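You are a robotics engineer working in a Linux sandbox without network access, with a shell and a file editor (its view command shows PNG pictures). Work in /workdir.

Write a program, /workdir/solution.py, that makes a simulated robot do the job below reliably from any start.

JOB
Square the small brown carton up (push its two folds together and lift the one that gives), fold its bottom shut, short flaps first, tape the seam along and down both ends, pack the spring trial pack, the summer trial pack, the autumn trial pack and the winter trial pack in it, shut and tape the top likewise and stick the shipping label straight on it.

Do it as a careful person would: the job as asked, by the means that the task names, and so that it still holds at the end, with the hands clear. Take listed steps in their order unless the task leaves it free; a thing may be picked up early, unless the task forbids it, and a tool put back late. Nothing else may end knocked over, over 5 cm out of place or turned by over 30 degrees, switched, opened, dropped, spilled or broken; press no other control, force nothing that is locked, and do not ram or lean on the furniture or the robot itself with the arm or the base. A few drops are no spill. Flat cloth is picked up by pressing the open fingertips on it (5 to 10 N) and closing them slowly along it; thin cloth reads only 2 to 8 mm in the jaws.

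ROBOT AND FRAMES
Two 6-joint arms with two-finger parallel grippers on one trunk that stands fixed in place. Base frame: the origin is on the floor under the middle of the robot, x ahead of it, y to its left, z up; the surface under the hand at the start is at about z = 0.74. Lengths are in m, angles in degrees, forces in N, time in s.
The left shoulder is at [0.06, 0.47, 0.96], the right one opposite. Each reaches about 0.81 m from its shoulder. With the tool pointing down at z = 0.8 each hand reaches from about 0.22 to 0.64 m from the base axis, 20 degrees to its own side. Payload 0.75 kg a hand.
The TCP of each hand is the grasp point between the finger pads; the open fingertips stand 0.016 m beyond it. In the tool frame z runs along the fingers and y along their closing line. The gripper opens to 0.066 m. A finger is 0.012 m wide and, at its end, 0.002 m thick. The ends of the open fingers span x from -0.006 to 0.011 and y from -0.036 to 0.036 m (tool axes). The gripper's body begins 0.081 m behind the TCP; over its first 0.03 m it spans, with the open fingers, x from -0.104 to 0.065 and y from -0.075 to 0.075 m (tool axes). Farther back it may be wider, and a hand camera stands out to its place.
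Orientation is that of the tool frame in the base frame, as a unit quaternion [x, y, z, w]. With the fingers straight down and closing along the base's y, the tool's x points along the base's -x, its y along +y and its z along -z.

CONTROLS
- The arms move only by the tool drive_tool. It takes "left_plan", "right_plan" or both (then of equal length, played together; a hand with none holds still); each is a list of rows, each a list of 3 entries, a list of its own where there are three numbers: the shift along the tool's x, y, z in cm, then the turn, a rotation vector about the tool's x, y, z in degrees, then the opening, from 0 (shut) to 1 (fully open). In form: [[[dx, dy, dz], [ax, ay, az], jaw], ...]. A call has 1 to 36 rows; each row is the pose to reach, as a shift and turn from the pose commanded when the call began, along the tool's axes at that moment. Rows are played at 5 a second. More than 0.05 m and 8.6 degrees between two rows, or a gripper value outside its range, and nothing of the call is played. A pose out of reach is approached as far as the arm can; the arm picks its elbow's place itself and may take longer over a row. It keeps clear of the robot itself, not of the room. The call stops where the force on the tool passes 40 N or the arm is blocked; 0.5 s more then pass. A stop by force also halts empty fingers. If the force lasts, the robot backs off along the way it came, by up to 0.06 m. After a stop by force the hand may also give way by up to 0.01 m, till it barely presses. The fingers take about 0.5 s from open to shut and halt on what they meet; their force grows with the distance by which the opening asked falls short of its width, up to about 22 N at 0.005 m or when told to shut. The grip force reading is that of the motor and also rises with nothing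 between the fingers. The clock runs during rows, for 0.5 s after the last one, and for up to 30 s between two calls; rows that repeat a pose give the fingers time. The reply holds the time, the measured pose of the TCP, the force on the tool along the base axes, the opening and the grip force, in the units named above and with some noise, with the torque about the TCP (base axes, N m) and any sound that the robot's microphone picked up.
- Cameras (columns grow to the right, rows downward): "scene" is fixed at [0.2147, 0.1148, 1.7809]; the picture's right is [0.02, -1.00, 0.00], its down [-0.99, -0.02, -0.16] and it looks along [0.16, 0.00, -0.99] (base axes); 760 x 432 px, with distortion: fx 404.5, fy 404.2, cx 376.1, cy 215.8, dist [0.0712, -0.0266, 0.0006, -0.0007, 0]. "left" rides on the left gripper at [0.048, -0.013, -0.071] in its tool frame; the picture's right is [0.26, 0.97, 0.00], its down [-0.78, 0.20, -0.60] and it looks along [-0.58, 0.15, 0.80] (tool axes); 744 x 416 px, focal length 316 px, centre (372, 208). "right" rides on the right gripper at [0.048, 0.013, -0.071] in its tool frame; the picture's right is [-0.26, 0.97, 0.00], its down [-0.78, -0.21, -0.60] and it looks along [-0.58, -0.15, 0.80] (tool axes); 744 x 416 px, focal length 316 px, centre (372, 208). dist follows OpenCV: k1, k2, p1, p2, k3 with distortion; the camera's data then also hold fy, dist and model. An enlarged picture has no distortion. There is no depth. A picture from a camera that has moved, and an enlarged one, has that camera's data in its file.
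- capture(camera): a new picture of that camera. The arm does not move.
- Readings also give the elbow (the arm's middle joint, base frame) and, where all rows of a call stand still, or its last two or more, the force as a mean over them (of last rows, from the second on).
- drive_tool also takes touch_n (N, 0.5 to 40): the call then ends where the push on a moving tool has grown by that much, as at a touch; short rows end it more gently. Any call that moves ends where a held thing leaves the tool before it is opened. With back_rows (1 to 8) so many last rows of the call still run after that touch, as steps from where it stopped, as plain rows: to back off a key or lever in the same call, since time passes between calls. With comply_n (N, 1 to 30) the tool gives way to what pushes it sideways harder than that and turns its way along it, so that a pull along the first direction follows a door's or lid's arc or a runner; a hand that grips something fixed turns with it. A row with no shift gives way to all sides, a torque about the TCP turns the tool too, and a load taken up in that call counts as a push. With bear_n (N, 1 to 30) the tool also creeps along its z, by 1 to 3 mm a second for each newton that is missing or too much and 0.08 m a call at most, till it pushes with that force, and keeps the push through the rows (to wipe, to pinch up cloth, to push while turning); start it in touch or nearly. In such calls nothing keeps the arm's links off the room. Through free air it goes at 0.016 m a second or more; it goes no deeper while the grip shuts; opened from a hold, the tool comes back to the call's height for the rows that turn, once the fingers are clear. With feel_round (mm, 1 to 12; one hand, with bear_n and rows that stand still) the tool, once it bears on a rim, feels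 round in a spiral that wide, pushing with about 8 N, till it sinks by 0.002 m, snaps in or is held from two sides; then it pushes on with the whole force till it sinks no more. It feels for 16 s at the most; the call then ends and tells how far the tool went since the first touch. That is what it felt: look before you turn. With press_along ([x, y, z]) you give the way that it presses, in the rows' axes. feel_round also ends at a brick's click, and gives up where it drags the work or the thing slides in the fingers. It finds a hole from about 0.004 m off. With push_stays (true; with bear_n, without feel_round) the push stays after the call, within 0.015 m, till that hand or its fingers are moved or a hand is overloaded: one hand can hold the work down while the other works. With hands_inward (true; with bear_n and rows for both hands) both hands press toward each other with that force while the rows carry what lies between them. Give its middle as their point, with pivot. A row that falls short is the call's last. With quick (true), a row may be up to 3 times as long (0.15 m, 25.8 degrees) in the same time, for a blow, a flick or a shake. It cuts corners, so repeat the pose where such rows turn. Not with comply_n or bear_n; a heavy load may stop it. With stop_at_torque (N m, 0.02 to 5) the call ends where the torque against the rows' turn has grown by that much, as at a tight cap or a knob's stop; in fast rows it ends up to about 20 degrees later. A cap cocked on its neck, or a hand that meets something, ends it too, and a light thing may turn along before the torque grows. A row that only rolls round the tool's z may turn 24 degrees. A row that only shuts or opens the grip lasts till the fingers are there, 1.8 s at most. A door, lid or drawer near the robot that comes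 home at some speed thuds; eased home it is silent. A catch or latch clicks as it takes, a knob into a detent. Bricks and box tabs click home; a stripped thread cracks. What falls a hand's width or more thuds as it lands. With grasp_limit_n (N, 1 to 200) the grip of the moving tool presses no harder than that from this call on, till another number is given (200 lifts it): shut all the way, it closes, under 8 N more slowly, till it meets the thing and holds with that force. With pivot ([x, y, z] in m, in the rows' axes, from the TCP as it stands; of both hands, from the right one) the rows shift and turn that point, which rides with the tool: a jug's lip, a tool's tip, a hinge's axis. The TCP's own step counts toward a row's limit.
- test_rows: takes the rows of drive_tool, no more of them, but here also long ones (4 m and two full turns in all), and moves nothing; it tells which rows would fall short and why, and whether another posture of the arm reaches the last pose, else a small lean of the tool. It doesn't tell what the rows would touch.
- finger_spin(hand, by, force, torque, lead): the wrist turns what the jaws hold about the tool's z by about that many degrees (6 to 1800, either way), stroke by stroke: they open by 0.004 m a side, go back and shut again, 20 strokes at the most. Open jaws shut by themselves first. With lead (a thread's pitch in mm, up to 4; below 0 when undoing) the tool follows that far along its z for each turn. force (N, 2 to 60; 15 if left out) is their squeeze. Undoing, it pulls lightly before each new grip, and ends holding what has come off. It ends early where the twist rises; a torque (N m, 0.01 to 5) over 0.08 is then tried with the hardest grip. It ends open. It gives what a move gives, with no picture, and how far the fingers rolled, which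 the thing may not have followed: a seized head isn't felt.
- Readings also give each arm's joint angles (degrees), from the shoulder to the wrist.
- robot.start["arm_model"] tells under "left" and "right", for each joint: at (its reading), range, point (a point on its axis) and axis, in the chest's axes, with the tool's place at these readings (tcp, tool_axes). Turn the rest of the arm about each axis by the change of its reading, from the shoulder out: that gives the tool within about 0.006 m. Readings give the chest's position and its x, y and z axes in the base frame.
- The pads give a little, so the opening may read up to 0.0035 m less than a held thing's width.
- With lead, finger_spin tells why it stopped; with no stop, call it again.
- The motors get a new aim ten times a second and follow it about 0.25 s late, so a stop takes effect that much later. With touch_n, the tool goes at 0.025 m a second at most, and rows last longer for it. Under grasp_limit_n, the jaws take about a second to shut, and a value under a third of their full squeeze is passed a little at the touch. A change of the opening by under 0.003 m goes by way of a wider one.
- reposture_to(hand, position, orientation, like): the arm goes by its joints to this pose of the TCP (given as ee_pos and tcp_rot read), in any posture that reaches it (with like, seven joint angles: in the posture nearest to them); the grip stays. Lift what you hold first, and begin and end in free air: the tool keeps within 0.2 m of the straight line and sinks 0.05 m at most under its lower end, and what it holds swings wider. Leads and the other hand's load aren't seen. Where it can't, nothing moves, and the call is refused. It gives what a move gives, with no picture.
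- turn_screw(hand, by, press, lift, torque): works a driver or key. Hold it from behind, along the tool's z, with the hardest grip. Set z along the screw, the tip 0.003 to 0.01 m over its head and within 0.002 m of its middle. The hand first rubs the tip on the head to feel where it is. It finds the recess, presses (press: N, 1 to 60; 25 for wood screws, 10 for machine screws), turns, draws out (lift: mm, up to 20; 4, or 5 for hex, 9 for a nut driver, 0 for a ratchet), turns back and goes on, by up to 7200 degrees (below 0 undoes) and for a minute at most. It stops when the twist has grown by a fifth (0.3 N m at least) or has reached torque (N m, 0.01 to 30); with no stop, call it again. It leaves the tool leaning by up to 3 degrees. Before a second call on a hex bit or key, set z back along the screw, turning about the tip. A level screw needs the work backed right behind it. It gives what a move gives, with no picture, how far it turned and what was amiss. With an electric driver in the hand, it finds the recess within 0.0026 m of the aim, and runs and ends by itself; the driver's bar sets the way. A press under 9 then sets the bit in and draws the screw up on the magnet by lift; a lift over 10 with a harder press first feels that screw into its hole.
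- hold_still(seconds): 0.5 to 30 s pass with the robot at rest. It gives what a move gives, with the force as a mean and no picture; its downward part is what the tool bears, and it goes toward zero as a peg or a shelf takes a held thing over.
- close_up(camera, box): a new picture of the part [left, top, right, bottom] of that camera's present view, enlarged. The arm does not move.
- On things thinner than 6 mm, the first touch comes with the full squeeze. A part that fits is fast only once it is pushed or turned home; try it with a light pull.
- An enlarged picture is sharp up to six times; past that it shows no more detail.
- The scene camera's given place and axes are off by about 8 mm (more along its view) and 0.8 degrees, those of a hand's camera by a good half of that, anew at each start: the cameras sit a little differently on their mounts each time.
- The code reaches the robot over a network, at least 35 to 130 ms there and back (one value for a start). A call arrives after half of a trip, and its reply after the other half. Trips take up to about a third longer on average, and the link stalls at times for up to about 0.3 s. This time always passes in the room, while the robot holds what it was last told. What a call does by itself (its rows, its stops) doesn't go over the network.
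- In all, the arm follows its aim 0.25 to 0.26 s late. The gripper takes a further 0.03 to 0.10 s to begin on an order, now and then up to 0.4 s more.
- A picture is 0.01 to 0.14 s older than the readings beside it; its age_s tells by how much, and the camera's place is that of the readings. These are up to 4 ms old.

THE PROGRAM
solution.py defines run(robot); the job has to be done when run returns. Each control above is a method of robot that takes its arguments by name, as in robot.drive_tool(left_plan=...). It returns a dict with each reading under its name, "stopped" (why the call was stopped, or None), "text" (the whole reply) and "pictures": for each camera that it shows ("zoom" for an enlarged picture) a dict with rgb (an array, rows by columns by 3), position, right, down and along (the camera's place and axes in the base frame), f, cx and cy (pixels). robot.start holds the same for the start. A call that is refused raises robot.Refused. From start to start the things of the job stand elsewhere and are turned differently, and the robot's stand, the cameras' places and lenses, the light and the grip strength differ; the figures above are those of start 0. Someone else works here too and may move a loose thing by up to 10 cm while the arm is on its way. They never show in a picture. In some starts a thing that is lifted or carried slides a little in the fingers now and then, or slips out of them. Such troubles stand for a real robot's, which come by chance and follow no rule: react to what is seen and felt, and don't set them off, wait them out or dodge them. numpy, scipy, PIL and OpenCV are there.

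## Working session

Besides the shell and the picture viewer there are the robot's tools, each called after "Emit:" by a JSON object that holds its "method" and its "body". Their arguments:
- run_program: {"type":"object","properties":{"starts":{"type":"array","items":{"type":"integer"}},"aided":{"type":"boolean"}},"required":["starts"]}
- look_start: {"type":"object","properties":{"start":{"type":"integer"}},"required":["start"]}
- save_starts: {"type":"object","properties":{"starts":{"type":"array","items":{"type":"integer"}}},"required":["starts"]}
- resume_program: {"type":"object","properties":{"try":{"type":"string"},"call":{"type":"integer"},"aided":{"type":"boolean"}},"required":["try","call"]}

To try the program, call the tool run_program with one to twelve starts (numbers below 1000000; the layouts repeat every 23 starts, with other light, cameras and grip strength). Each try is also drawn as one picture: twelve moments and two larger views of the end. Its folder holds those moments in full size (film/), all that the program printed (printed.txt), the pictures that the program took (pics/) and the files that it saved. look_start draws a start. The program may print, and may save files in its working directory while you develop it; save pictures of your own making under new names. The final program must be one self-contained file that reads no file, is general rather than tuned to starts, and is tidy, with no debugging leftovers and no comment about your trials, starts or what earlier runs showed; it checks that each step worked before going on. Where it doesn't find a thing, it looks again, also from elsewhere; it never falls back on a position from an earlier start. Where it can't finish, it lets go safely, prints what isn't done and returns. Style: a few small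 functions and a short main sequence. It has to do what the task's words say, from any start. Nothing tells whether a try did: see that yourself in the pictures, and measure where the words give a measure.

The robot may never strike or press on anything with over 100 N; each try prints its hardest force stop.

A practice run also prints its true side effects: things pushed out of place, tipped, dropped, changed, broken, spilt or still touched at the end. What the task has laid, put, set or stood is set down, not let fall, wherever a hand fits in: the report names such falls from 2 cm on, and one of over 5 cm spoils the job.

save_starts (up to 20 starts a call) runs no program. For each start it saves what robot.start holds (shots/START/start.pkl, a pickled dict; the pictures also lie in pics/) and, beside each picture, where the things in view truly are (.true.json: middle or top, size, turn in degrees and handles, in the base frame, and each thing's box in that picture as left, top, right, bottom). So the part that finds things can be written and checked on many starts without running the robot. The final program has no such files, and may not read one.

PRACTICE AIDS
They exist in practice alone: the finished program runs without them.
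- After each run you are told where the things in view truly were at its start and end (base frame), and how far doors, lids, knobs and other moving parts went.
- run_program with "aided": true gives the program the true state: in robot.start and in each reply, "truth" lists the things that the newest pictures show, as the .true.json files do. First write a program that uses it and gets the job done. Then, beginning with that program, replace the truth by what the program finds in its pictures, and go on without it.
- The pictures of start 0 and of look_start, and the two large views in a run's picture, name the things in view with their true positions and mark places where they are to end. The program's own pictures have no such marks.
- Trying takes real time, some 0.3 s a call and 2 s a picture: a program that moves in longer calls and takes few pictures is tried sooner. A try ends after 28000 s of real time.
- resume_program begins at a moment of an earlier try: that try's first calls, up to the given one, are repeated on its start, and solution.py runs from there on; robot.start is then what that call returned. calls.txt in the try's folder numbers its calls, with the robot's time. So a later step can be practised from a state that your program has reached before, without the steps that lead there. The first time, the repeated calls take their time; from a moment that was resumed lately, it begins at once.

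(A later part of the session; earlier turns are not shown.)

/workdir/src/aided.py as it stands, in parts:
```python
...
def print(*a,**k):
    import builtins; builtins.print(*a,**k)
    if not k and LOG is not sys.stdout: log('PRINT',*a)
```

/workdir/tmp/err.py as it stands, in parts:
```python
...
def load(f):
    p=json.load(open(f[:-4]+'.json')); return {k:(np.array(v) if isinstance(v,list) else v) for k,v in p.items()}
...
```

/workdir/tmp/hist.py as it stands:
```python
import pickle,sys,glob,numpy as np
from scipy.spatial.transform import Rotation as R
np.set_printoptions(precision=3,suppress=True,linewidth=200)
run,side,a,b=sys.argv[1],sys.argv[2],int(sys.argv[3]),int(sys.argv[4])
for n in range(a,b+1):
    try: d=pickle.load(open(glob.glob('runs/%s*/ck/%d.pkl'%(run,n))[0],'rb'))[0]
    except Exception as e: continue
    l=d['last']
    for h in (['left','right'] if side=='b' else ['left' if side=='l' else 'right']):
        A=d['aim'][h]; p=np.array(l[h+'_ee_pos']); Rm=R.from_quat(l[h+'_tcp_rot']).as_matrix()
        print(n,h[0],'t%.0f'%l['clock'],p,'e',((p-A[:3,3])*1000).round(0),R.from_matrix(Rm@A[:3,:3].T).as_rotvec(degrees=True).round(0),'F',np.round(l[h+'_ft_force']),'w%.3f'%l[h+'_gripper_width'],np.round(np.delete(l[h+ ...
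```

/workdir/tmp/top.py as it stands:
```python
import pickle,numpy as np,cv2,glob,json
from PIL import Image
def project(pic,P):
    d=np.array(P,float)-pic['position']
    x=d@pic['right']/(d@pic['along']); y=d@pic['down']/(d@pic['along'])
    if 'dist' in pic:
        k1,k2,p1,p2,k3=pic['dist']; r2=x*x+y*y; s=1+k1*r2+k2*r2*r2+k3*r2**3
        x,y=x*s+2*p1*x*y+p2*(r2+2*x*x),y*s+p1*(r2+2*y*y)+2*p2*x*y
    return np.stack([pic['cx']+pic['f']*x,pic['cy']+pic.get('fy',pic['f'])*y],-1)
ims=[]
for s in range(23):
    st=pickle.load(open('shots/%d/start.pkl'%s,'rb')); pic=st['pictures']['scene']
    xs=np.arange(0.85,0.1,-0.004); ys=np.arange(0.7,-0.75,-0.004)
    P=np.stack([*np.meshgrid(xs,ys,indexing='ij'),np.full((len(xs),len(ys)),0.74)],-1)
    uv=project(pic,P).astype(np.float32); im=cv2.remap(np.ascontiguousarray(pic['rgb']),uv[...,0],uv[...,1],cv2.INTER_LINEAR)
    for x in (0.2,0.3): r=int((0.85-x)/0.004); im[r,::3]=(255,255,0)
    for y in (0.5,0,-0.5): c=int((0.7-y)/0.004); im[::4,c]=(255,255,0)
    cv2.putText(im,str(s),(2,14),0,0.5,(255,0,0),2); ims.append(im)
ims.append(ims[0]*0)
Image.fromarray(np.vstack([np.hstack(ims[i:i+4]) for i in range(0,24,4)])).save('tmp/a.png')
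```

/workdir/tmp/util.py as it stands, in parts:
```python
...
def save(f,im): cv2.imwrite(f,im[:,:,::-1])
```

View /workdir/tmp/a.png

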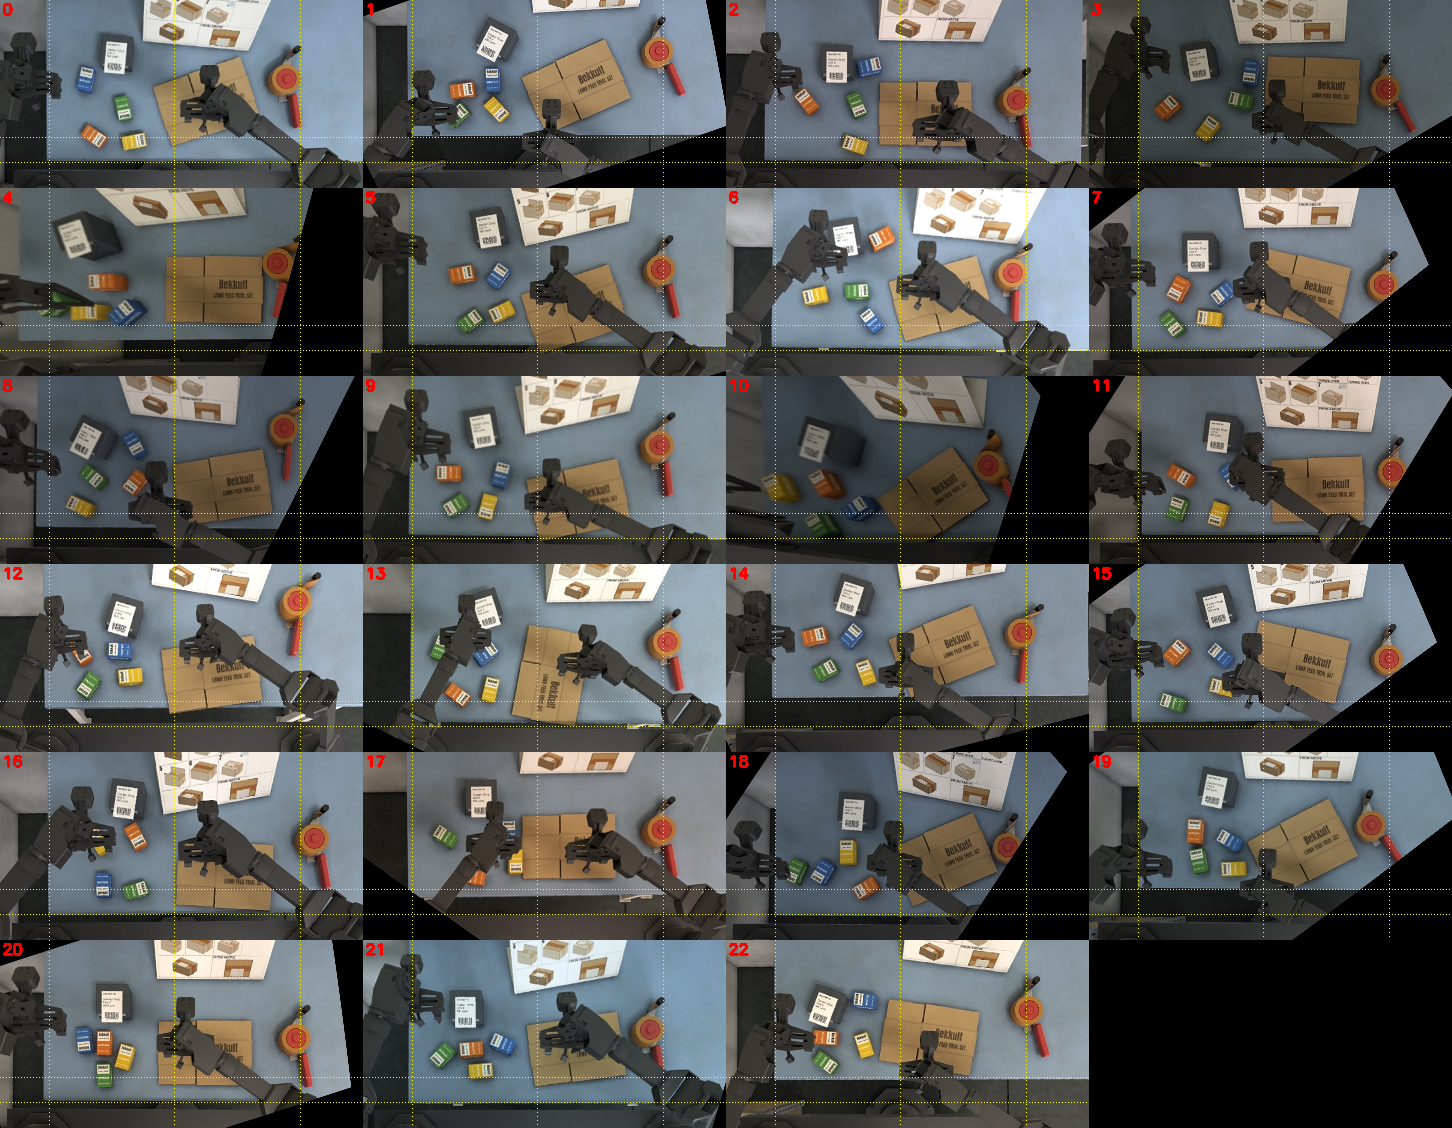

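```bash
cd /workdir && cat > tmp/cams.py <<'EOF'
exec(open('tmp/top.py').read().split('ims=[]')[0])
np.set_printoptions(precision=2,suppress=True,linewidth=200)
for s in list(range(25))+[27,33,36,46]:
    st=pickle.load(open('shots/%d/start.pkl'%s,'rb')); pic=st['pictures']['scene']
    xs=np.arange(0.12,0.42,0.002); ys=np.arange(0.05,0.45,0.004)
    P=np.stack([*np.meshgrid(xs,ys,indexing='ij'),np.full((len(xs),len(ys)),0.74)],-1)
    uv=project(pic,P).astype(np.float32); im=cv2.remap(np.ascontiguousarray(pic['rgb']),uv[...,0],uv[...,1],cv2.INTER_LINEAR).astype(float)
    b=np.median(im.sum(2),1); d=b[3:]-b[:-3]; e=xs[np.argmax(d)+1]
    T=json.load(open(glob.glob('shots/%d/pics/*scene*.true.json'%s)[0])); T=T if isinstance(T,list) else T.get('things',T)
    c=[t for t in T if 'inside' in t['name']]
    print(s,np.array(pic['position']),np.array(pic['along']),np.array(pic['down']),'f%.0f'%pic['f'],pic['rgb'].shape[:2],'edge %.3f'%e,(c[0]['top'][:2],c[0]['yaw']) if c else '')
EOF
python3 tmp/cams.py
```

```text
0 [0.21 0.11 1.78] [ 0.16  0.   -0.99] [-0.99 -0.02 -0.16] f404 (432, 760) edge 0.206 ([0.38, -0.063], -72.0)
1 [ 0.31 -0.04  1.84] [ 0.18  0.06 -0.98] [-0.93 -0.31 -0.19] f555 (432, 760) edge 0.308 ([0.43, -0.101], -66.0)
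2 [0.16 0.17 1.82] [ 0.23 -0.07 -0.97] [-0.93  0.29 -0.24] f389 (432, 760) edge 0.208 ([0.355, -0.045], -90.0)
3 [ 0.04 -0.18  2.14] [ 0.32  0.18 -0.93] [-0.81 -0.46 -0.36] f569 (432, 760) edge 0.204 ([0.454, -0.094], -93.0)
4 [ 0.26 -0.7   1.41] [ 0.21  0.74 -0.63] [-0.17 -0.61 -0.77] f416 (432, 760) edge 0.242 ([0.406, -0.1], -91.0)
5 [ 0.18 -0.06  1.78] [ 0.23  0.06 -0.97] [-0.94 -0.25 -0.23] f413 (432, 760) edge 0.222 ([0.284, -0.083], -71.0)
6 [0.12 0.06 1.81] [ 0.25 -0.04 -0.97] [-0.96  0.15 -0.25] f467 (432, 760) edge 0.212 ([0.343, -0.099], -74.0)
7 [ 0.17 -0.1   1.79] [ 0.25  0.19 -0.95] [-0.75 -0.58 -0.32] f540 (432, 760) edge 0.200 ([0.425, -0.056], -105.0)
8 [ 0.19 -0.24  1.79] [ 0.17  0.33 -0.93] [-0.43 -0.82 -0.38] f382 (432, 760) edge 0.246 ([0.362, -0.111], -81.0)
9 [0.15 0.11 1.78] [ 0.25 -0.06 -0.97] [-0.94  0.24 -0.25] f397 (432, 760) edge 0.212 ([0.291, -0.086], -77.0)
10 [ 0.15 -0.72  1.38] [ 0.25  0.76 -0.6 ] [-0.18 -0.57 -0.8 ] f449 (432, 760) edge 0.184 ([0.272, -0.116], -56.0)
11 [ 0.18 -0.27  1.77] [ 0.18  0.29 -0.94] [-0.5  -0.79 -0.34] f446 (432, 760) edge 0.216 ([0.343, -0.122], -88.0)
12 [-0.07  0.13  2.09] [ 0.35 -0.06 -0.94] [-0.92  0.17 -0.35] f569 (432, 760) edge 0.272 ([0.325, -0.068], -82.0)
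13 [0.05 0.3  2.16] [ 0.31 -0.15 -0.94] [-0.85  0.41 -0.34] f569 (432, 760) edge 0.218 ([0.477, -0.011], 170.0)
14 [ 0.26 -0.07  1.83] [ 0.24  0.06 -0.97] [-0.94 -0.22 -0.24] f506 (432, 760) edge 0.318 ([0.42, -0.113], -69.0)
15 [ 0.19 -0.1   1.84] [ 0.25  0.17 -0.95] [-0.78 -0.55 -0.3 ] f559 (432, 760) edge 0.222 ([0.416, -0.055], -104.0)
16 [0.16 0.01 1.77] [ 0.22  0.02 -0.97] [-0.97 -0.09 -0.23] f409 (432, 760) edge 0.202 ([0.317, -0.099], -94.0)
17 [0.09 0.35 2.1 ] [ 0.33 -0.23 -0.92] [-0.75  0.53 -0.4 ] f569 (432, 760) edge 0.272 ([0.405, -0.045], -90.0)
18 [ 0.2  -0.25  1.8 ] [ 0.2   0.3  -0.93] [-0.52 -0.78 -0.36] f515 (432, 760) edge 0.196 ([0.365, -0.11], -67.0)
19 [ 0.26 -0.11  1.75] [ 0.24  0.18 -0.95] [-0.77 -0.56 -0.3 ] f461 (432, 760) edge 0.306 ([0.395, -0.091], -62.0)
20 [ 0.18 -0.02  1.81] [ 0.23  0.07 -0.97] [-0.93 -0.28 -0.24] f553 (432, 760) edge 0.208 ([0.355, -0.045], -90.0)
21 [0.12 0.1  1.76] [ 0.29 -0.01 -0.96] [-0.96  0.04 -0.29] f456 (432, 760) edge 0.198 ([0.368, -0.083], -82.0)
22 [0.34 0.03 1.83] [ 0.1  -0.01 -0.99] [-0.99  0.07 -0.1 ] f405 (432, 760) edge 0.292 ([0.449, -0.022], -99.0)
23 [0.23 0.08 1.78] [ 0.13 -0.   -0.99] [-0.99  0.01 -0.13] f420 (432, 760) edge 0.220 ([0.38, -0.063], -72.0)
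24 [ 0.4  -0.65  1.59] [ 0.14  0.63 -0.76] [-0.16 -0.74 -0.65] f442 (432, 760) edge 0.358 ([0.43, -0.101], -66.0)
27 [ 0.31 -0.19  1.78] [ 0.12  0.23 -0.97] [-0.44 -0.86 -0.26] f420 (432, 760) edge 0.266 ([0.406, -0.1], -91.0)
33 [0.   0.13 1.76] [ 0.33 -0.03 -0.94] [-0.94  0.08 -0.33] f442 (432, 760) edge 0.204 ([0.272, -0.116], -56.0)
36 [ 0.11 -0.21  2.18] [ 0.26  0.16 -0.95] [-0.81 -0.5  -0.31] f569 (432, 760) edge 0.218 ([0.477, -0.011], 170.0)
46 [0.06 0.15 2.1 ] [ 0.25 -0.05 -0.97] [-0.95  0.19 -0.25] f569 (432, 760) edge 0.214 ([0.38, -0.063], -72.0)
```

```bash
cd /workdir && grep -n "def open_up" -A42 tmp/job_old.py | cut -c1-200 | head -70; grep -n "^def " tmp/job_old.py | cut -c1-80 | tr '\n' ';'; cat > tmp/dm.py <<'EOF'
# montage of recorded data pictures: dm.py run pattern cols width [first last]
import sys,glob,pickle,cv2,numpy as np,re
from PIL import Image
run,pat,cols,w=sys.argv[1],sys.argv[2],int(sys.argv[3]),int(sys.argv[4]); a,b=(int(sys.argv[5]),int(sys.argv[6])) if len(sys.argv)>5 else (0,9999)
ims=[]
for f in sorted(glob.glob('runs/%s*/data/*.pkl'%run)):
    n=int(f.split('/')[-1][:4])
    if not re.search(pat,f.split('/')[-1]) or not a<=n<=b: continue
    d=pickle.load(open(f,'rb')); im=cv2.imdecode(d['pic']['rgb'],1); im=cv2.resize(im,(w,int(w*0.568)),interpolation=cv2.INTER_AREA)
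    g=np.percentile(im,97); im=np.clip(im*(230/max(g,120)),0,255).astype(np.uint8)
    cv2.putText(im,'%s %d %s'%(f.split('/')[1][4:].replace('start',''),n,d.get('note',d['tag'])),(3,14),0,0.5,(255,255,0),1); ims.append(im)
while len(ims)%cols: ims.append(ims[0]*0)
Image.fromarray(np.vstack([np.hstack(ims[i:i+cols]) for i in range(0,len(ims),cols)])).save('tmp/a.png'); print(len(ims))
EOF
python3 tmp/dm.py 071_start8 note 3 440 0 82; python3 tmp/hist.py 071_start8 b 52 78 | cut -c1-120
```

```text
9:def place(x, y, yaw=0.0, z=TABLE):;13:def finger(p, toward, lean, roll=0.0):;18:def lifted(T, height):;22:def feel(rig, side, way, force=6):;27:def park(rig, *sides):;31:def drag_flat(rig, C, goal):;50:def fold_hands(C):;61:def settle(rig, side, T, tolerance=0.002):;73:def strain(side, T):;84:def outline(P, size, n=5):;90:def gap(P, size, points):;95:def pack_grip(P):;102:def take_pack(rig, P):;114:def set_pack(rig, T):;122:def free_spot(others, grip):;131:def stand_up(rig, B, goal, see=lambda *a: 0):;9
52 l t81 [0.39  0.067 0.866] e [-1.  3.  6.] [ 1. -0. -0.] F [-3.  4. -1.] w0.000 [47 32 83 11 54 45] 
52 r t81 [ 0.417 -0.35   0.86 ] e [-3.  2. -0.] [ 1.  0. -0.] F [-3. -1. -0.] w0.000 [ 13  14 113  14  52   1] 
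53 l t81 [0.39  0.067 0.866] e [-1.  3.  6.] [ 1. -0. -0.] F [-3.  4. -1.] w0.000 [47 32 83 11 54 45] 
53 r t81 [ 0.417 -0.35   0.86 ] e [-3.  2. -0.] [ 1.  0. -0.] F [-3. -1. -0.] w0.000 [ 13  14 113  14  52   1] 
54 l t82 [0.395 0.061 0.789] e [ 4. -3. 10.] [ 0. -1. -0.] F [ 1. -0.  1.] w0.000 [47 40 84 13 44 43] 
54 r t82 [ 0.425 -0.348  0.785] e [4. 4. 5.] [ 1. -0. -0.] F [ 2. -0.  1.] w0.000 [ 13  25 114  17  40  -4] 
55 l t85 [0.395 0.061 0.758] e [ 3. -3. -0.] [-0. -1. -0.] F [-1.  2. -0.] w0.000 [47 44 85 14 40 41] stopped in row 11 
55 r t85 [ 0.423 -0.347  0.784] e [3. 5. 4.] [ 1. -0. -0.] F [-2. -1. -1.] w0.000 [ 13  25 115  17  40  -4] stopped in r
56 l t88 [0.395 0.061 0.759] e [ 3. -3. -0.] [-0. -1. -0.] F [-2.  2. -0.] w0.000 [47 44 85 14 40 41] stopped in row 10 
56 r t88 [ 0.424 -0.347  0.757] e [ 4.  5. -0.] [ 1. -0. -0.] F [-2.  0.  3.] w0.000 [ 13  29 114  19  36  -6] stopped i
57 l t90 [0.418 0.05  0.761] e [24. 28.  2.] [ 2. -0.  1.] F [-12.  27.  15.] w0.000 [47 48 75 11 47 46] 
57 r t90 [ 0.431 -0.338  0.759] e [ 14. -39.  -2.] [-0. -1. -3.] F [ -4. -23.   2.] w0.000 [ 15  29 113  16  36   1] 
58 l t90 [0.418 0.05  0.761] e [24. 28.  2.] [ 2. -0.  1.] F [-12.  27.  15.] w0.000 [47 48 75 11 47 46] 
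58 r t90 [ 0.431 -0.338  0.759] e [ 14. -39.  -2.] [-0. -1. -3.] F [ -4. -23.   2.] w0.000 [ 15  29 113  16  36   1] 
59 l t91 [0.419 0.049 0.761] e [25. 27.  2.] [ 2. -0.  1.] F [-9. 23. 13.] w0.000 [47 48 74 10 47 46] 
59 r t91 [ 0.429 -0.338  0.767] e [ 12. -42. -13.] [-1.  1. -4.] F [ -0. -19.  -4.] w0.000 [ 15  28 112  15  39   3] 
60 l t91 [0.419 0.049 0.761] e [25. 27.  2.] [ 2. -0.  1.] F [-9. 23. 13.] w0.000 [47 48 74 10 47 46] 
60 r t91 [ 0.429 -0.338  0.767] e [ 12. -42. -13.] [-1.  1. -4.] F [ -0. -19.  -4.] w0.000 [ 15  28 112  15  39   3] 
61 l t93 [0.42  0.049 0.761] e [25. 27.  2.] [ 2. -0.  2.] F [-10.  26.  15.] w0.000 [47 48 74 10 47 46] 
61 r t93 [ 0.431 -0.337  0.786] e [ 15. -47. -12.] [-1.  1. -4.] F [  1. -21.  -2.] w0.000 [ 15  26 112  14  42   6] 
62 l t93 [0.42  0.049 0.761] e [25. 27.  2.] [ 2. -0.  2.] F [-10.  26.  15.] w0.000 [47 48 74 10 47 46] 
62 r t93 [ 0.431 -0.337  0.786] e [ 15. -47. -12.] [-1.  1. -4.] F [  1. -21.  -2.] w0.000 [ 15  26 112  14  42   6] 
63 l t94 [0.425 0.052 0.76 ] e [31. 24.  3.] [ 1. -1.  2.] F [-4. 22. 18.] w0.000 [42 44 87 38 31 18] 
63 r t94 [ 0.432 -0.329  0.808] e [ 16. -47.  -9.] [-1.  1. -5.] F [ -2. -21.   3.] w0.000 [ 16  23 111  13  45   8] 
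64 l t94 [0.425 0.052 0.76 ] e [31. 24.  3.] [ 1. -1.  2.] F [-4. 22. 18.] w0.000 [42 44 87 38 31 18] 
64 r t94 [ 0.432 -0.329  0.808] e [ 16. -47.  -9.] [-1.  1. -5.] F [ -2. -21.   3.] w0.000 [ 16  23 111  13  45   8] 
65 l t96 [0.427 0.054 0.758] e [33. 20.  2.] [ 0. -1.  3.] F [ 4. 11.  9.] w0.000 [41 44 91 54 27  2] 
65 r t96 [ 0.434 -0.309  0.844] e [ 20. -45.  -2.] [-1. -0. -4.] F [ -2. -21.  10.] w0.000 [ 19  20 108  11  50  12] 
66 l t96 [0.427 0.054 0.758] e [33. 20.  2.] [ 0. -1.  3.] F [ 4. 11.  9.] w0.000 [41 44 91 54 27  2] 
66 r t96 [ 0.434 -0.309  0.844] e [ 20. -45.  -2.] [-1. -0. -4.] F [ -2. -21.  10.] w0.000 [ 19  20 108  11  50  12] 
67 l t98 [0.427 0.056 0.758] e [34. 18.  3.] [-0. -1.  4.] F [8. 6. 6.] w0.000 [ 40  44  94  69  26 -13] 
67 r t98 [ 0.436 -0.273  0.879] e [ 23. -35.   9.] [-0. -2. -4.] F [ -6. -19.  19.] w0.000 [ 26  18 101   4  57  23] 
68 l t98 [0.427 0.056 0.758] e [34. 18.  3.] [-0. -1.  4.] F [8. 6. 6.] w0.000 [ 40  44  94  69  26 -13] 
68 r t98 [ 0.436 -0.273  0.879] e [ 23. -35.   9.] [-0. -2. -4.] F [ -6. -19.  19.] w0.000 [ 26  18 101   4  57  23] 
69 l t99 [0.422 0.054 0.759] e [28. 14.  4.] [-0. -1.  3.] F [ 4.  2. -2.] w0.000 [ 40  44  96  78  28 -22] 
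69 r t99 [ 0.421 -0.218  0.889] e [10. -6.  6.] [ 1. -1. -1.] F [-2. -4.  4.] w0.000 [35 21 94  0 63 32] 
70 l t99 [0.422 0.054 0.759] e [28. 14.  4.] [-0. -1.  3.] F [ 4.  2. -2.] w0.000 [ 40  44  96  78  28 -22] 
70 r t99 [ 0.421 -0.218  0.889] e [10. -6.  6.] [ 1. -1. -1.] F [-2. -4.  4.] w0.000 [35 21 94  0 63 32] 
71 l t101 [0.421 0.054 0.758] e [27. 12.  3.] [-1. -0.  4.] F [4. 8. 3.] w0.000 [ 40  44  96  79  28 -22] 
71 r t101 [ 0.423 -0.201  0.892] e [ 14. -20.  10.] [ 0. -1. -1.] F [ -9. -16.  14.] w0.000 [ 41  28  83 -10  76  41] 
72 l t101 [0.421 0.054 0.758] e [27. 12.  3.] [-1. -0.  4.] F [4. 8. 3.] w0.000 [ 40  44  96  79  28 -22] 
72 r t101 [ 0.423 -0.201  0.892] e [ 14. -20.  10.] [ 0. -1. -1.] F [ -9. -16.  14.] w0.000 [ 41  28  83 -10  76  41] 
73 l t104 [0.387 0.164 0.862] e [ 3. -4. -5.] [-0. -0. -0.] F [ 3. -3. -2.] w0.000 [ 33  18 112  41  38   7] 
73 r t104 [ 0.413 -0.183  0.884] e [ 4. -2.  2.] [ 0. -1. -0.] F [-3. -4. -0.] w0.000 [ 43  30  82 -10  75  43] 
74 l t107 [0.386 0.164 0.862] e [ 2. -3. -5.] [-0. -0. -0.] F [ 4. -2. -2.] w0.000 [ 33  18 112  40  38   7] 
74 r t107 [ 0.407 -0.075  0.852] e [ 6. -0.  3.] [ 1. -1. -0.] F [-5. -6. -0.] w0.000 [ 54  54  45 -13  95  50] 
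75 l t107 [0.386 0.164 0.862] e [ 2. -3. -5.] [-0. -0. -0.] F [ 4. -2. -2.] w0.000 [ 33  18 112  40  38   7] 
75 r t107 [ 0.407 -0.075  0.852] e [ 6. -0.  3.] [ 1. -1. -0.] F [-5. -6. -0.] w0.000 [ 54  54  45 -13  95  50] 
76 l t113 [0.386 0.165 0.863] e [ 2. -3. -5.] [-0. -0. -0.] F [ 2. -2. -2.] w0.000 [ 33  18 112  40  38   7] 
76 r t113 [ 0.413 -0.251  0.98 ] e [ -0.   0. -10.] [ 0.  1. -0.] F [ 0.  0. -2.] w0.000 [27 10 93 10 74 21] 
77 l t116 [0.3   0.398 1.063] e [ 3. -2. -3.] [-1. -1. -0.] F [ 3. -1.  1.] w0.066 [ 18 -28 116  -2  81  19] 
77 r t116 [ 0.298 -0.396  1.065] e [ 1.  4. -0.] [ 1. -1. -0.] F [4. 2. 2.] w0.066 [ 19 -28 116  -2  81  20] 
78 l t116 [0.3   0.398 1.063] e [ 3. -2. -3.] [-1. -1. -0.] F [ 3. -1.  1.] w0.066 [ 18 -28 116  -2  81  19] 
78 r t116 [ 0.298 -0.396  1.065] e [ 1.  4. -0.] [ 1. -1. -0.] F [4. 2. 2.] w0.066 [ 19 -28 116  -2  81  20] 
```

View /workdir/tmp/a.png

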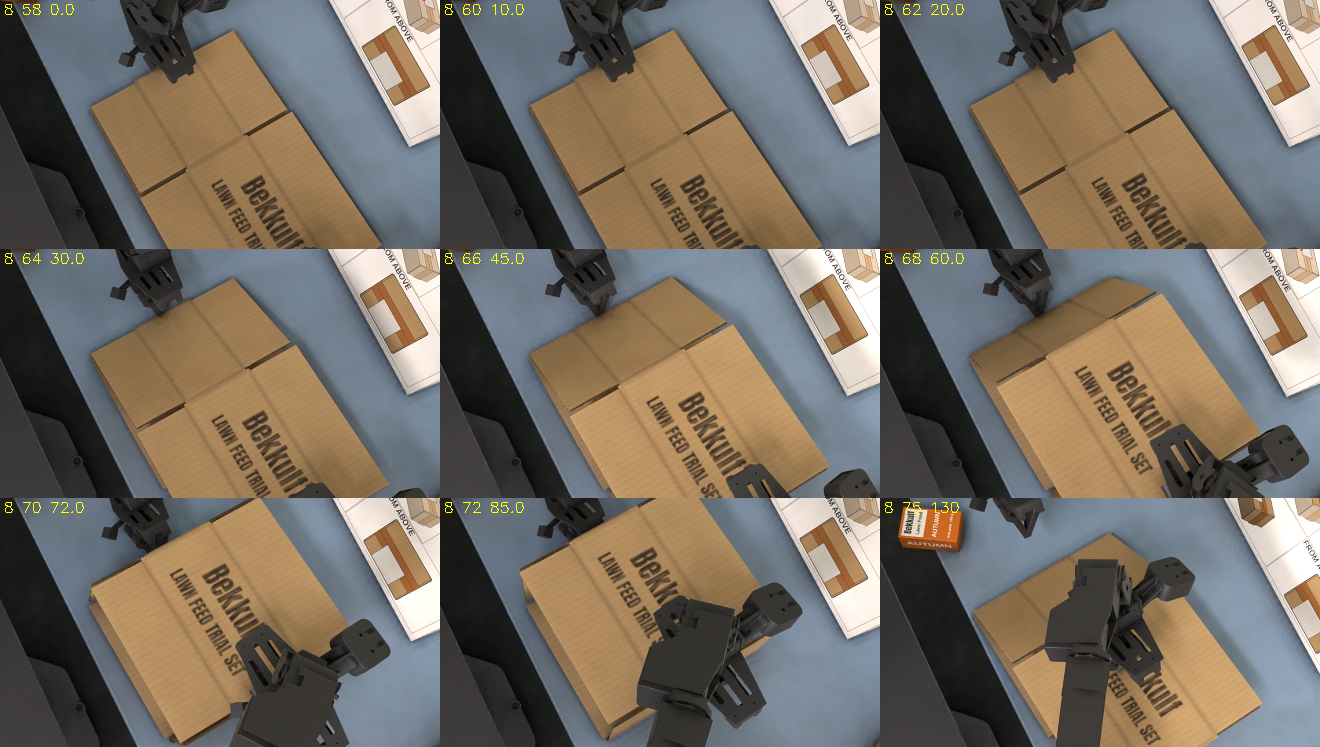

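```bash
cd /workdir && sed -n 31,60p tmp/job_old.py | cut -c1-220; grep -l "fold_hands(" runs/*/solution.py 2>/dev/null | tr '\n' ' ' | cut -c1-300; ls runs/071_start8 | head -20; grep -l "130" runs/0[0-6]*/log.txt | head -0; for r in $(ls -d runs/0[0-6]*); do grep -q "back wall turns\|lw=\|wall" $r/log.txt 2>/dev/null && echo -n "${r#runs/} "; done
```

```text
def drag_flat(rig, C, goal):
    """Press on the flat carton with both hands and slide it toward the goal, turning it by 50 degrees at most."""
    by = np.clip(wrap(heading(goal[:3, 0]) - heading(C[:3, 0])), -50, 50)
    a, b = apply(C, [0.075, 0, 0.012]), apply(goal, [0.075, 0, 0.012])

    def at(side, t, z):
        toward = 90 * mirror(side) + by * (t - 0.5)
        return finger(a + t * (b - a) + [-0.1 * cosd(toward), -0.1 * sind(toward), z], 50 * mirror(side), 25)

    rig.move(**{s: [(at(s, 0, 0.12), 0.0), at(s, 0, 0.02)] for s in SIDES})
    depth = {}
    for s in SIDES:
        if not feel(rig, s, -0.045 * Z):
            raise Failed("the flat carton is not under the fingers")
        depth[s] = rig.aim[s][2, 3] - at(s, 0, 0)[2, 3] - 0.002
    rig.move(**{s: [at(s, t, depth[s]) for t in np.linspace(0, 1, 7)] + [None] for s in SIDES}, step=0.012)
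    rig.move(**{s: at(s, 1, 0.1) for s in SIDES})


def fold_hands(C):
    """Poses of the hand that blocks the left fold (with its outer finger) and of the one that lifts the right fold."""
    def block(u, z, jaw=1.0):
        return C @ finger([u, 0, z], 0, 30, -90) @ shift(0, -jaw * JAW / 2, 0), jaw

    def push(u, z, lean=10):
        return C @ finger([u, 0, z], 180, lean, 90), 0.0

    return block, push


runs/023_start11/solution.py runs/023_start16/solution.py runs/024_start11/solution.py runs/024_start8/solution.py runs/025_start11/solution.py runs/026_start11/solution.py runs/027_start11/solution.py runs/028_start11/solution.py runs/029_start11/solution.py runs/030_start11/solution.py runs/031_st
calls.txt
ck
data
film
film.png
log.txt
pics
printed.txt
solution.py
009_start20 010_start20 011_start20 012_start20 013_start9 014_start9 015_start9 017_start9 018_start11 022_start11 023_start11 023_start16 024_start11 024_start8 025_start11 026_start11 027_start11 028_start11 029_start11 030_start11 031_start11 032_start11 033_start11 035_start11 036_start11 040_start11 041_start11 042_start11 043_start11 044_start11 045_start11 049_start11 050_start11 051_start11 052_start11 053_start11 054_start11 055_start11 056_start11 057_start11 058_start11 059_start11 060_start11 061_start11 062_start11 063_start11 064_start11 065_start11 066_start11 067_start11 069_start11 
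```

```bash
cd /workdir && for r in 026 027 028 029 030; do echo "== $r"; sed -n '/^def run/,$p' runs/${r}_start11/solution.py | cut -c1-260 | head -24; tail -9 runs/${r}_start11/log.txt | cut -c1-150; done 2>/dev/null | head -120
```

```text
== 026
def run(robot):
    g,_=begin(robot,'024_start11','square')
    g.look('scene'); C=CF(g); th=wall(g)
    B=C@shift(0.075*cosd(th),0,0.076); goal=place(0.37,-0.06,-90,TABLE+0.1255)
    def see(tag):
        peek(g,[0.39,-0.07,0.85],170); st(g,tag); show(g,'left'); show(g,'right')
    tumble(g,B,goal,see); park(g); see('tumbled'); dump(g); checkpoint(g,'up')
    g.go('left',watch('left',goal[:3,3],[-0.4,0.7,0.5],0.36)); g.look('left')
    C back top flap {'centre': [0.462, -0.097, 0.778], 'axis': [0.61, 0.79, 0.0], 'pivot': [0.462, -0.097, 0.816], 'now': 0.8}
    C back wall {'centre': [0.462, -0.097, 0.866], 'axis': [0.0, 0.0, 1.0], 'pivot': [0.393, -0.183, 0.866], 'now': 85.0}
    C front bottom flap {'centre': [0.332, -0.014, 0.955], 'axis': [0.61, 0.79, 0.0], 'pivot': [0.333, -0.014, 0.917], 'now': -1.0}
    C inside {'top': [0.394, -0.061, 0.911], 'yaw': -128.0}
    C left bottom flap {'centre': [0.466, 0.033, 0.951], 'axis': [0.84, -0.54, 0.0], 'pivot': [0.466, 0.033, 0.913], 'now': -0.6}
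    C right bottom flap {'centre': [0.329, -0.144, 0.951], 'axis': [-0.84, 0.54, 0.0], 'pivot': [0.329, -0.144, 0.913], 'now': -0.0}
    C right top flap {'centre': [0.329, -0.144, 0.782], 'axis': [0.84, -0.54, 0.0], 'pivot': [0.329, -0.144, 0.82], 'now': -0.0}
    C right wall {'centre': [0.329, -0.144, 0.866], 'axis': [0.0, 0.0, 1.0], 'pivot': [0.267, -0.102, 0.866], 'now': 95.0}
CHECKPOINT up call 67 t 115.3
== 027
def run(robot):
    g,_=begin(robot,'026','up')
    g.look('scene'); B=place(0.397,-0.0555,-128,0.917)
    def see(tag,pic=True):
        peek(g,[0.39,-0.07,0.9],130) if pic else g.look('scene'); st(g,tag)
    def F(s,a,r,lean=30,off=0.0,roll=0):
        m=mirror(s); return B@finger([m*(0.11-r*sind(a)+(0.008+off)*cosd(a)),0,-0.004+r*cosd(a)+(0.003+off)*sind(a)],90+90*m,lean,roll),0.0
    g.move(**{s:[(lifted(F(s,0,0.055,off=0.03)[0],0.07),0.0),F(s,0,0.055,off=0.03)] for s in SIDES}); see('ready',0)
    for top in (45,90,112,135):
        R=lambda a: np.interp(a,[0,90,135],[0.055,0.05,0.035])
        L=lambda a: np.interp(a,[0,90,135],[30,30,22])
        A=[a for a in (0,22,45,68,90,112,135) if a<=top]
        g.move(**{s:[F(s,a,R(a),L(a)) for a in A] for s in SIDES},step=0.008); see('at %d'%top); show(g,'left'); show(g,'right')
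        g.move(**{s:[F(s,a,R(a),L(a)) for a in A[::-1][1:]]+[F(s,0,0.055,off=0.02)] for s in SIDES},step=0.012); see('rest',top>100)
    g.move(**{s:lifted(g.aim[s],0.1) for s in SIDES}); park(g); see('parked'); checkpoint(g,'shorts'); dump(g)
CHECKPOINT shorts call 89 t 138.1
    C {'centre': [0.464, -0.039, 0.866], 'yaw': -125.0, 'tilt': 90, 'foot_top_z': [0.816, 0.917]}
    C back bottom flap {'centre': [0.572, -0.148, 0.955], 'axis': [-0.57, -0.82, 0.0], 'pivot': [0.572, -0.148, 0.917], 'now': -0.0}
    C back wall {'centre': [0.572, -0.148, 0.866], 'axis': [0.0, 0.0, 1.0], 'pivot': [0.507, -0.237, 0.866], 'now': 100.6}
    C front bottom flap {'centre': [0.463, -0.039, 0.955], 'axis': [0.57, 0.82, 0.0], 'pivot': [0.464, -0.039, 0.917], 'now': -0.6}
    C inside {'top': [0.527, -0.083, 0.911], 'yaw': -125.0}
    C right bottom flap {'centre': [0.454, -0.184, 0.951], 'axis': [-0.7, 0.71, 0.0], 'pivot': [0.453, -0.185, 0.913], 'now': 1.3}
    C right top flap {'centre': [0.453, -0.185, 0.782], 'axis': [0.7, -0.71, 0.0], 'pivot': [0.453, -0.185, 0.82], 'now': -0.0}
    C right wall {'centre': [0.453, -0.185, 0.866], 'axis': [0.0, 0.0, 1.0], 'pivot': [0.402, -0.13, 0.866], 'now': 79.4}
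== 028
def run(robot):
    g,_=begin(robot,'024_start11','square')
    g.look('scene'); C=CF(g); th=wall(g)
    B=C@shift(0.085*cosd(th),0,0.076); goal=place(0.34,0,-90,TABLE+0.1255)
    def see(tag):
        peek(g,[0.36,-0.02,0.88],130); st(g,tag)
    stand_up(g,B,goal,see); park(g); see('tumbled'); checkpoint(g,'up')
    shorts(g,BF(g),see); park(g); see('parked'); checkpoint(g,'shorts')
rest #72 bbf=0.0 bw=93.6 fbf=0.3 lbf=18.5 ltf=0.3 lw=86.4 rbf=17.1 rtf=-0.0 rw=86.4 | ([0.27, -0.006, 0.866], -88.0, 90) | F [ 3.8 -4.3  0.5] [ 4.6  2
at 90 #74 bbf=-1.5 bw=92.6 fbf=-1.5 lbf=84.7 ltf=0.3 lw=87.4 rbf=88.2 rtf=-0.0 rw=87.4 | ([0.274, -0.007, 0.866], -88.0, 90) | F [-3.2  4.6  3.4] [-2.
rest #76 bbf=-1.5 bw=92.6 fbf=-1.5 lbf=41.8 ltf=0.3 lw=87.4 rbf=43.7 rtf=-0.0 rw=87.4 | ([0.273, -0.007, 0.866], -88.0, 90) | F [ 3.6 -3.5 -0.5] [ 2.9
at 112 #78 bbf=-1.5 bw=92.6 fbf=-2.7 lbf=98.8 ltf=0.3 lw=87.4 rbf=104.3 rtf=-0.0 rw=87.4 | ([0.274, -0.006, 0.866], -88.0, 90) | F [-2.2  0.8  2.8] [-
rest #80 bbf=-1.5 bw=92.6 fbf=-1.5 lbf=50.3 ltf=0.3 lw=87.4 rbf=53.0 rtf=-0.0 rw=87.4 | ([0.274, -0.006, 0.866], -88.0, 90) | F [ 3.2 -3.5 -1.1] [ 3.6
at 130 #82 bbf=-1.5 bw=92.7 fbf=-3.4 lbf=110.2 ltf=0.3 lw=87.3 rbf=116.5 rtf=-0.0 rw=87.3 | ([0.274, -0.006, 0.866], -88.0, 90) | F [-0.9 -1.6  2.8] [
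rest #84 bbf=-1.5 bw=92.6 fbf=-1.5 lbf=56.9 ltf=0.3 lw=87.4 rbf=60.6 rtf=-0.0 rw=87.4 | ([0.274, -0.006, 0.866], -88.0, 90) | F [ 3.7 -3.6 -1.2] [ 3.2
parked #87 bbf=-1.5 fbf=-1.5 lbf=56.9 ltf=0.3 lw=87.4 rbf=60.6 rtf=-0.0 rw=87.4 | ([0.274, -0.006, 0.866], -88.0, 90) | F [ 2.1 -1.8  1.6] [3.4 0.1 0.
CHECKPOINT shorts call 87 t 146.6
== 029
def run(robot):
    g,_=begin(robot,'028','shorts')
    def see(tag):
        peek(g,[0.35,0,0.92],100); st(g,tag)
    g.look('scene')
    longs(g,BF(g),see); park(g); see('parked'); checkpoint(g,'longs')
60 #98 bbf=4.8 btf=0.0 bw=89.9 fbf=5.2 ftf=-1.1 lbf=57.0 lw=90.0 rbf=61.2 rw=90.0 | ([0.273, -0.019, 0.866], -103.0, 90) | F [-22.   11.3  18.1] [23.4
75 #100 bbf=4.9 btf=-0.3 bw=90.0 fbf=5.2 ftf=-1.3 lbf=57.2 lw=90.0 rbf=61.2 rw=90.0 | ([0.273, -0.018, 0.866], -106.0, 90) | F [-21.7   6.5  21.4] [25
  #101 drive_tool: stopped in row 4 (left hand): the arm was blocked (hand on something outside); the command | 
90 #102 bbf=4.1 btf=-1.4 bw=90.1 fbf=4.3 ftf=0.6 lbf=56.8 lw=89.9 rbf=61.2 rw=89.9 | ([0.273, -0.018, 0.866], -107.0, 90) | F [-2.5  2.8 -0.6] [-2.3 -
100 #104 bbf=4.8 btf=-0.1 bw=90.1 fbf=4.7 ftf=1.0 lbf=56.8 lw=89.9 rbf=61.1 rw=89.9 | ([0.273, -0.018, 0.866], -108.0, 90) | F [-1.4 -0.6  4.1] [ 4.6 
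CHECKPOINT held call 104 t 162.2
rest #106 bbf=1.5 btf=-0.0 bw=90.4 fbf=1.4 ftf=0.9 lbf=56.7 lw=89.6 rbf=61.0 rw=89.6 | ([0.275, -0.018, 0.866], -108.0, 90) | F [ 0.8  0.8 -3.1] [-4.5
parked #108 bbf=1.5 bw=90.4 fbf=1.4 lbf=56.7 lw=89.6 rbf=61.0 rtf=-0.0 rw=89.6 | ([0.275, -0.018, 0.866], -108.0, 90) | F [ 3.6 -1.   1.3] [2.1 1.1 1.
CHECKPOINT longs call 108 t 170.6
== 030
def run(robot):
    g,_=begin(robot,'028','up')
    def see(tag):
        peek(g,[0.35,0,0.92],100); st(g,tag)
    g.look('scene')
    flaps(g,BF(g),see); park(g); see('parked'); checkpoint(g,'longs')
flat #88 bbf=27.2 btf=-0.2 bw=92.6 fbf=-1.1 lbf=79.2 lw=87.4 rbf=88.2 rtf=-0.0 rw=87.4 | ([0.221, -0.029, 0.868], -83.0, 90) | F [1.3 0.8 9.9] [ 3.4  
CHECKPOINT far call 88 t 145.7
pinned #90 bbf=26.4 btf=0.9 bw=92.6 fbf=0.7 lbf=78.9 ltf=0.3 lw=87.4 rbf=88.1 rw=87.4 | ([0.221, -0.029, 0.866], -83.0, 90) | F [1.2 1.3 9.9] [-1.5 -3
40 #92 bbf=26.0 btf=0.9 bw=92.5 fbf=0.5 lbf=78.8 ltf=0.3 lw=87.5 rbf=88.1 rw=87.5 | ([0.222, -0.029, 0.866], -83.0, 90) | F [ 0.5  1.7 11. ] [-2.1 -2.
both #94 bbf=22.2 btf=3.0 bw=91.6 fbf=6.9 lbf=79.0 lw=88.4 rbf=86.2 rtf=-0.0 rw=88.4 | ([0.225, -0.029, 0.866], -84.0, 90) | F [2.1 1.3 8.9] [-3.2 -9.
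CHECKPOINT both call 94 t 157.3
rest #96 bbf=21.1 btf=1.4 bw=91.3 fbf=1.4 lbf=79.1 lw=88.7 rbf=85.4 rtf=-0.0 rw=88.7 | ([0.22, -0.033, 0.866], -81.0, 90) | F [-0.6  1.7 -3.2] [ 0.   
parked #98 bbf=21.1 fbf=1.4 lbf=79.1 ltf=0.3 lw=88.7 rbf=85.4 rtf=-0.0 rw=88.7 | ([0.22, -0.033, 0.866], -81.0, 90) | F [ 2.7 -1.2  1.2] [3.1 1.2 1.1]
CHECKPOINT longs call 98 t 163.2
```

```bash
cd /workdir && sed -n '/^def run/,$p' runs/024_start11/solution.py | cut -c1-250; grep -E " #" runs/024_start11/log.txt | cut -c1-140 | tail -18
```

```text
def run(robot):
    g,_=begin(robot); v=variant(['wedge','jaws'])
    park(g); clear_packs(g); park(g); g.look('scene')
    drag_flat(g,CF(g),C0); park(g); st(g,'dragged',cap=True); checkpoint(g,'dragged')
    square(g,v)
summer l #7 t12 p [0.2846 0.199  0.8479] e [-2.  5. -9.] [1.3 0.6 0.3] F [ 0.1  0.9 -4.5] M [-0.09, -0.02, 0.03] w 0.0522 q [ 50.  13. 116. 
winter l #17 t27 p [0.4386 0.1428 0.769 ] e [ 2. -1.  6.] [-0.1 -0.4 -0. ] F [0.6 0.2 1. ] M [0.03, 0.03, 0.0] w 0.0 q [41. 44. 80.  0. 56. 
dragged #28 bbf=0.0 btf=0.0 bw=178.0 fbf=0.1 | ([0.393, -0.083, 0.742], -88.0, 0) | F [ 1.1 -0.4 -0.5] [ 1.1  0.5 -2.6]
push #32 bbf=0.0 btf=0.0 bw=178.0 fbf=0.1 ftf=0.1 lbf=0.0 ltf=0.0 lw=2.0 | ([0.414, -0.081, 0.742], -91.0, 0) | F [-9.6 26.8 12.6] [ -4.3 -2
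later #52 bbf=0.0 btf=0.0 bw=101.9 lbf=0.0 rbf=-0.0 rtf=-0.0 rw=78.1 | ([0.408, -0.07, 0.742], -92.0, 0) | F [ 0.5 -0.5 -1.8] [2.5 2.2 0.5]
```

```bash
cd /workdir && sed -n '/^def square(/,/^def /p' runs/024_start11/solution.py | cut -c1-250; cut -c1-170 runs/024_start11/log.txt | tail -22
```

```text
def square(g,mode):
    C=CF(g); push=fold_hands(C)[1]
    def block(u,z,jaw=1.0,lean=30): return C@finger([u,0,z],0,lean,-90)@shift(0,-jaw*JAW/2,0),jaw
    g.move([block(-0.13,0.10),block(-0.13,0.03)],[push(0.28,0.10),push(0.28,0.03)])
    for h in SIDES: touch(g,h)
    zl=g.aim['left'][2,3]-block(0,0)[0][2,3]+0.003; zr=g.aim['right'][2,3]-push(0,0)[0][2,3]+0.003; log('z',zl,zr)
    g.move(block(-0.11+0.022,zl),push(0.26-0.034,zr),step=0.008); st(g,'push')
    def arc(a,e,t,low):
        P=np.array([0.11+0.15*cosd(a),0.15*sind(a)]); d=unit(P+[0.11,0]); P=P-e*d
        return push(P[0],P[1]-low+zr,t)
    def say(a): log(a,wall(g),g.force('left'),g.force('right'),CF(g)[:2,3])
    for a,el,e,t,w,ll in ((10,.022,.034,10,1,30),(20,.022,.034,10,0.7,30),(30,.02,.03,10,0.3,30),(45,.015,.025,10,0,33),(60,.012,.02,5,0,38),(72,.01,.016,0,0,42)):
        g.move(block(-0.11+el,zl,w,ll),arc(a,e,t,0.012*min(1,a/30)),step=0.008,angle=4); say(a)
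    peek(g,apply(C,[0.0,0,0.05]),150)
    if mode=='wedge':
        g.move(block(-0.11+.008,zl,0,42),arc(85,0.01,-12,0.022),step=0.008,angle=4); say(85); peek(g,apply(C,[0.0,0,0.05]),150)
        g.move([block(-0.15,zl+0.01,0,42),block(-0.24,0.1,0)],None,step=0.012); say('gone')
        for a,t in ((100,-20),(115,-20),(132,-20)):
            g.move(None,arc(a,0.005,t,0.022),step=0.008,angle=4); peek(g,apply(C,[0.0,0,0.05]),150); say(a)
        g.move(None,[arc(110,0,-15,0.01),arc(90,-0.005,-5,0),arc(70,-0.02,10,0),push(0.2,0.22)],step=0.012)
    else:
        g.move([block(-0.115,zl,0,42)],[arc(50,0,10,0.012),arc(25,-0.01,10,0.012),push(0.30,0.06),push(0.30,0.15)],step=0.012); say('rest')
        def jaws(a,down,e=0.0):
            b=0.033; return C@finger([0.11+0.15*cosd(a)-b/np.tan(np.radians(max(a,60)))-e,0,0.15*sind(a)-b-down],180,30,90)@shift(0,0.033,0),1.0
        g.move(block(-0.11+0.008,zl,0,42),[jaws(22,-0.05,-0.04),jaws(22,0,-0.04),jaws(22,0,0.008),jaws(32,0,0.012)],step=0.012); say('caught'); peek(g,apply(C,[0.0,0,0.05]),150)
        for a,d in ((45,0.0),(60,0.003),(75,0.008),(85,0.016)):
            g.move(None,jaws(a,d,0.012),step=0.008); say(a)
        peek(g,apply(C,[0.0,0,0.05]),150)
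        g.move([block(-0.15,zl+0.01,0,42),block(-0.24,0.1,0)],None,step=0.012); say('gone')
        for a in (100,115,132):
            g.move(None,jaws(a,0.016,0.008),step=0.008); say(a)
        peek(g,apply(C,[0.0,0,0.05]),150)
        g.move(None,[jaws(110,0.008),jaws(90,0),jaws(75,-0.02,-0.02),jaws(75,-0.08,-0.04)],step=0.012)
    peek(g,apply(C,[0.0,0,0.05]),150); say('released')
    park(g); st(g,'later',cap=True); checkpoint(g,'square')
def run(robot):
summer l #7 t12 p [0.2846 0.199  0.8479] e [-2.  5. -9.] [1.3 0.6 0.3] F [ 0.1  0.9 -4.5] M [-0.09, -0.02, 0.03] w 0.0522 q [ 50.  13. 116.  -0.  52.  34.]
summer to [0.57 0.41] 90.0 [0.571, 0.409, 0.76]
winter l #17 t27 p [0.4386 0.1428 0.769 ] e [ 2. -1.  6.] [-0.1 -0.4 -0. ] F [0.6 0.2 1. ] M [0.03, 0.03, 0.0] w 0.0 q [41. 44. 80.  0. 56. 79.]
MISSED winter
dragged #28 bbf=0.0 btf=0.0 bw=178.0 fbf=0.1 | ([0.393, -0.083, 0.742], -88.0, 0) | F [ 1.1 -0.4 -0.5] [ 1.1  0.5 -2.6]
CHECKPOINT dragged call 28 t 50.4
z 0.004153846153846172 0.003192307692307714
push #32 bbf=0.0 btf=0.0 bw=178.0 fbf=0.1 ftf=0.1 lbf=0.0 ltf=0.0 lw=2.0 | ([0.414, -0.081, 0.742], -91.0, 0) | F [-9.6 26.8 12.6] [ -4.3 -23.2   2.5]
10 5.7 [-8.8 24.3 11.2] [  2.2 -20.6  -2.8] [ 0.414 -0.081]
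20 13.3 [ 1.7 16.7 12.8] [ -0.5 -21.8   0. ] [ 0.419 -0.082]
30 21.3 [7.1 9.2 7.3] [ -1.  -20.2   1.3] [ 0.424 -0.08 ]
45 36.4 [ 6.8 10.3  7.8] [ -2.3 -20.2   7.8] [ 0.424 -0.077]
60 53.9 [8.2 8.9 5.8] [ -2.4 -16.7  16. ] [ 0.424 -0.077]
72 70.3 [5.  9.  3.3] [-0.9 -9.7 14.4] [ 0.423 -0.077]
85 84.3 [6.  7.4 3.6] [ 1.4 -7.3 19.8] [ 0.422 -0.077]
gone 85.1 [ 3.4 -2.7 -2.9] [ 1.9 -6.  19.1] [ 0.419 -0.077]
100 102.2 [ 2.9 -1.9 -2.7] [-1.6 -4.1  7.2] [ 0.416 -0.069]
115 120.6 [ 4.4 -1.6 -3.1] [-3.9 -5.7  1.5] [ 0.413 -0.074]
132 135.0 [ 3.3 -2.  -0.8] [-5.5 -9.7  5.8] [ 0.41  -0.066]
released 78.1 [ 3.8 -2.4 -2.2] [ 0.4  0.8 -3.1] [ 0.408 -0.07 ]
later #52 bbf=0.0 btf=0.0 bw=101.9 lbf=0.0 rbf=-0.0 rtf=-0.0 rw=78.1 | ([0.408, -0.07, 0.742], -92.0, 0) | F [ 0.5 -0.5 -1.8] [2.5 2.2 0.5]
CHECKPOINT square call 52 t 89.6
```

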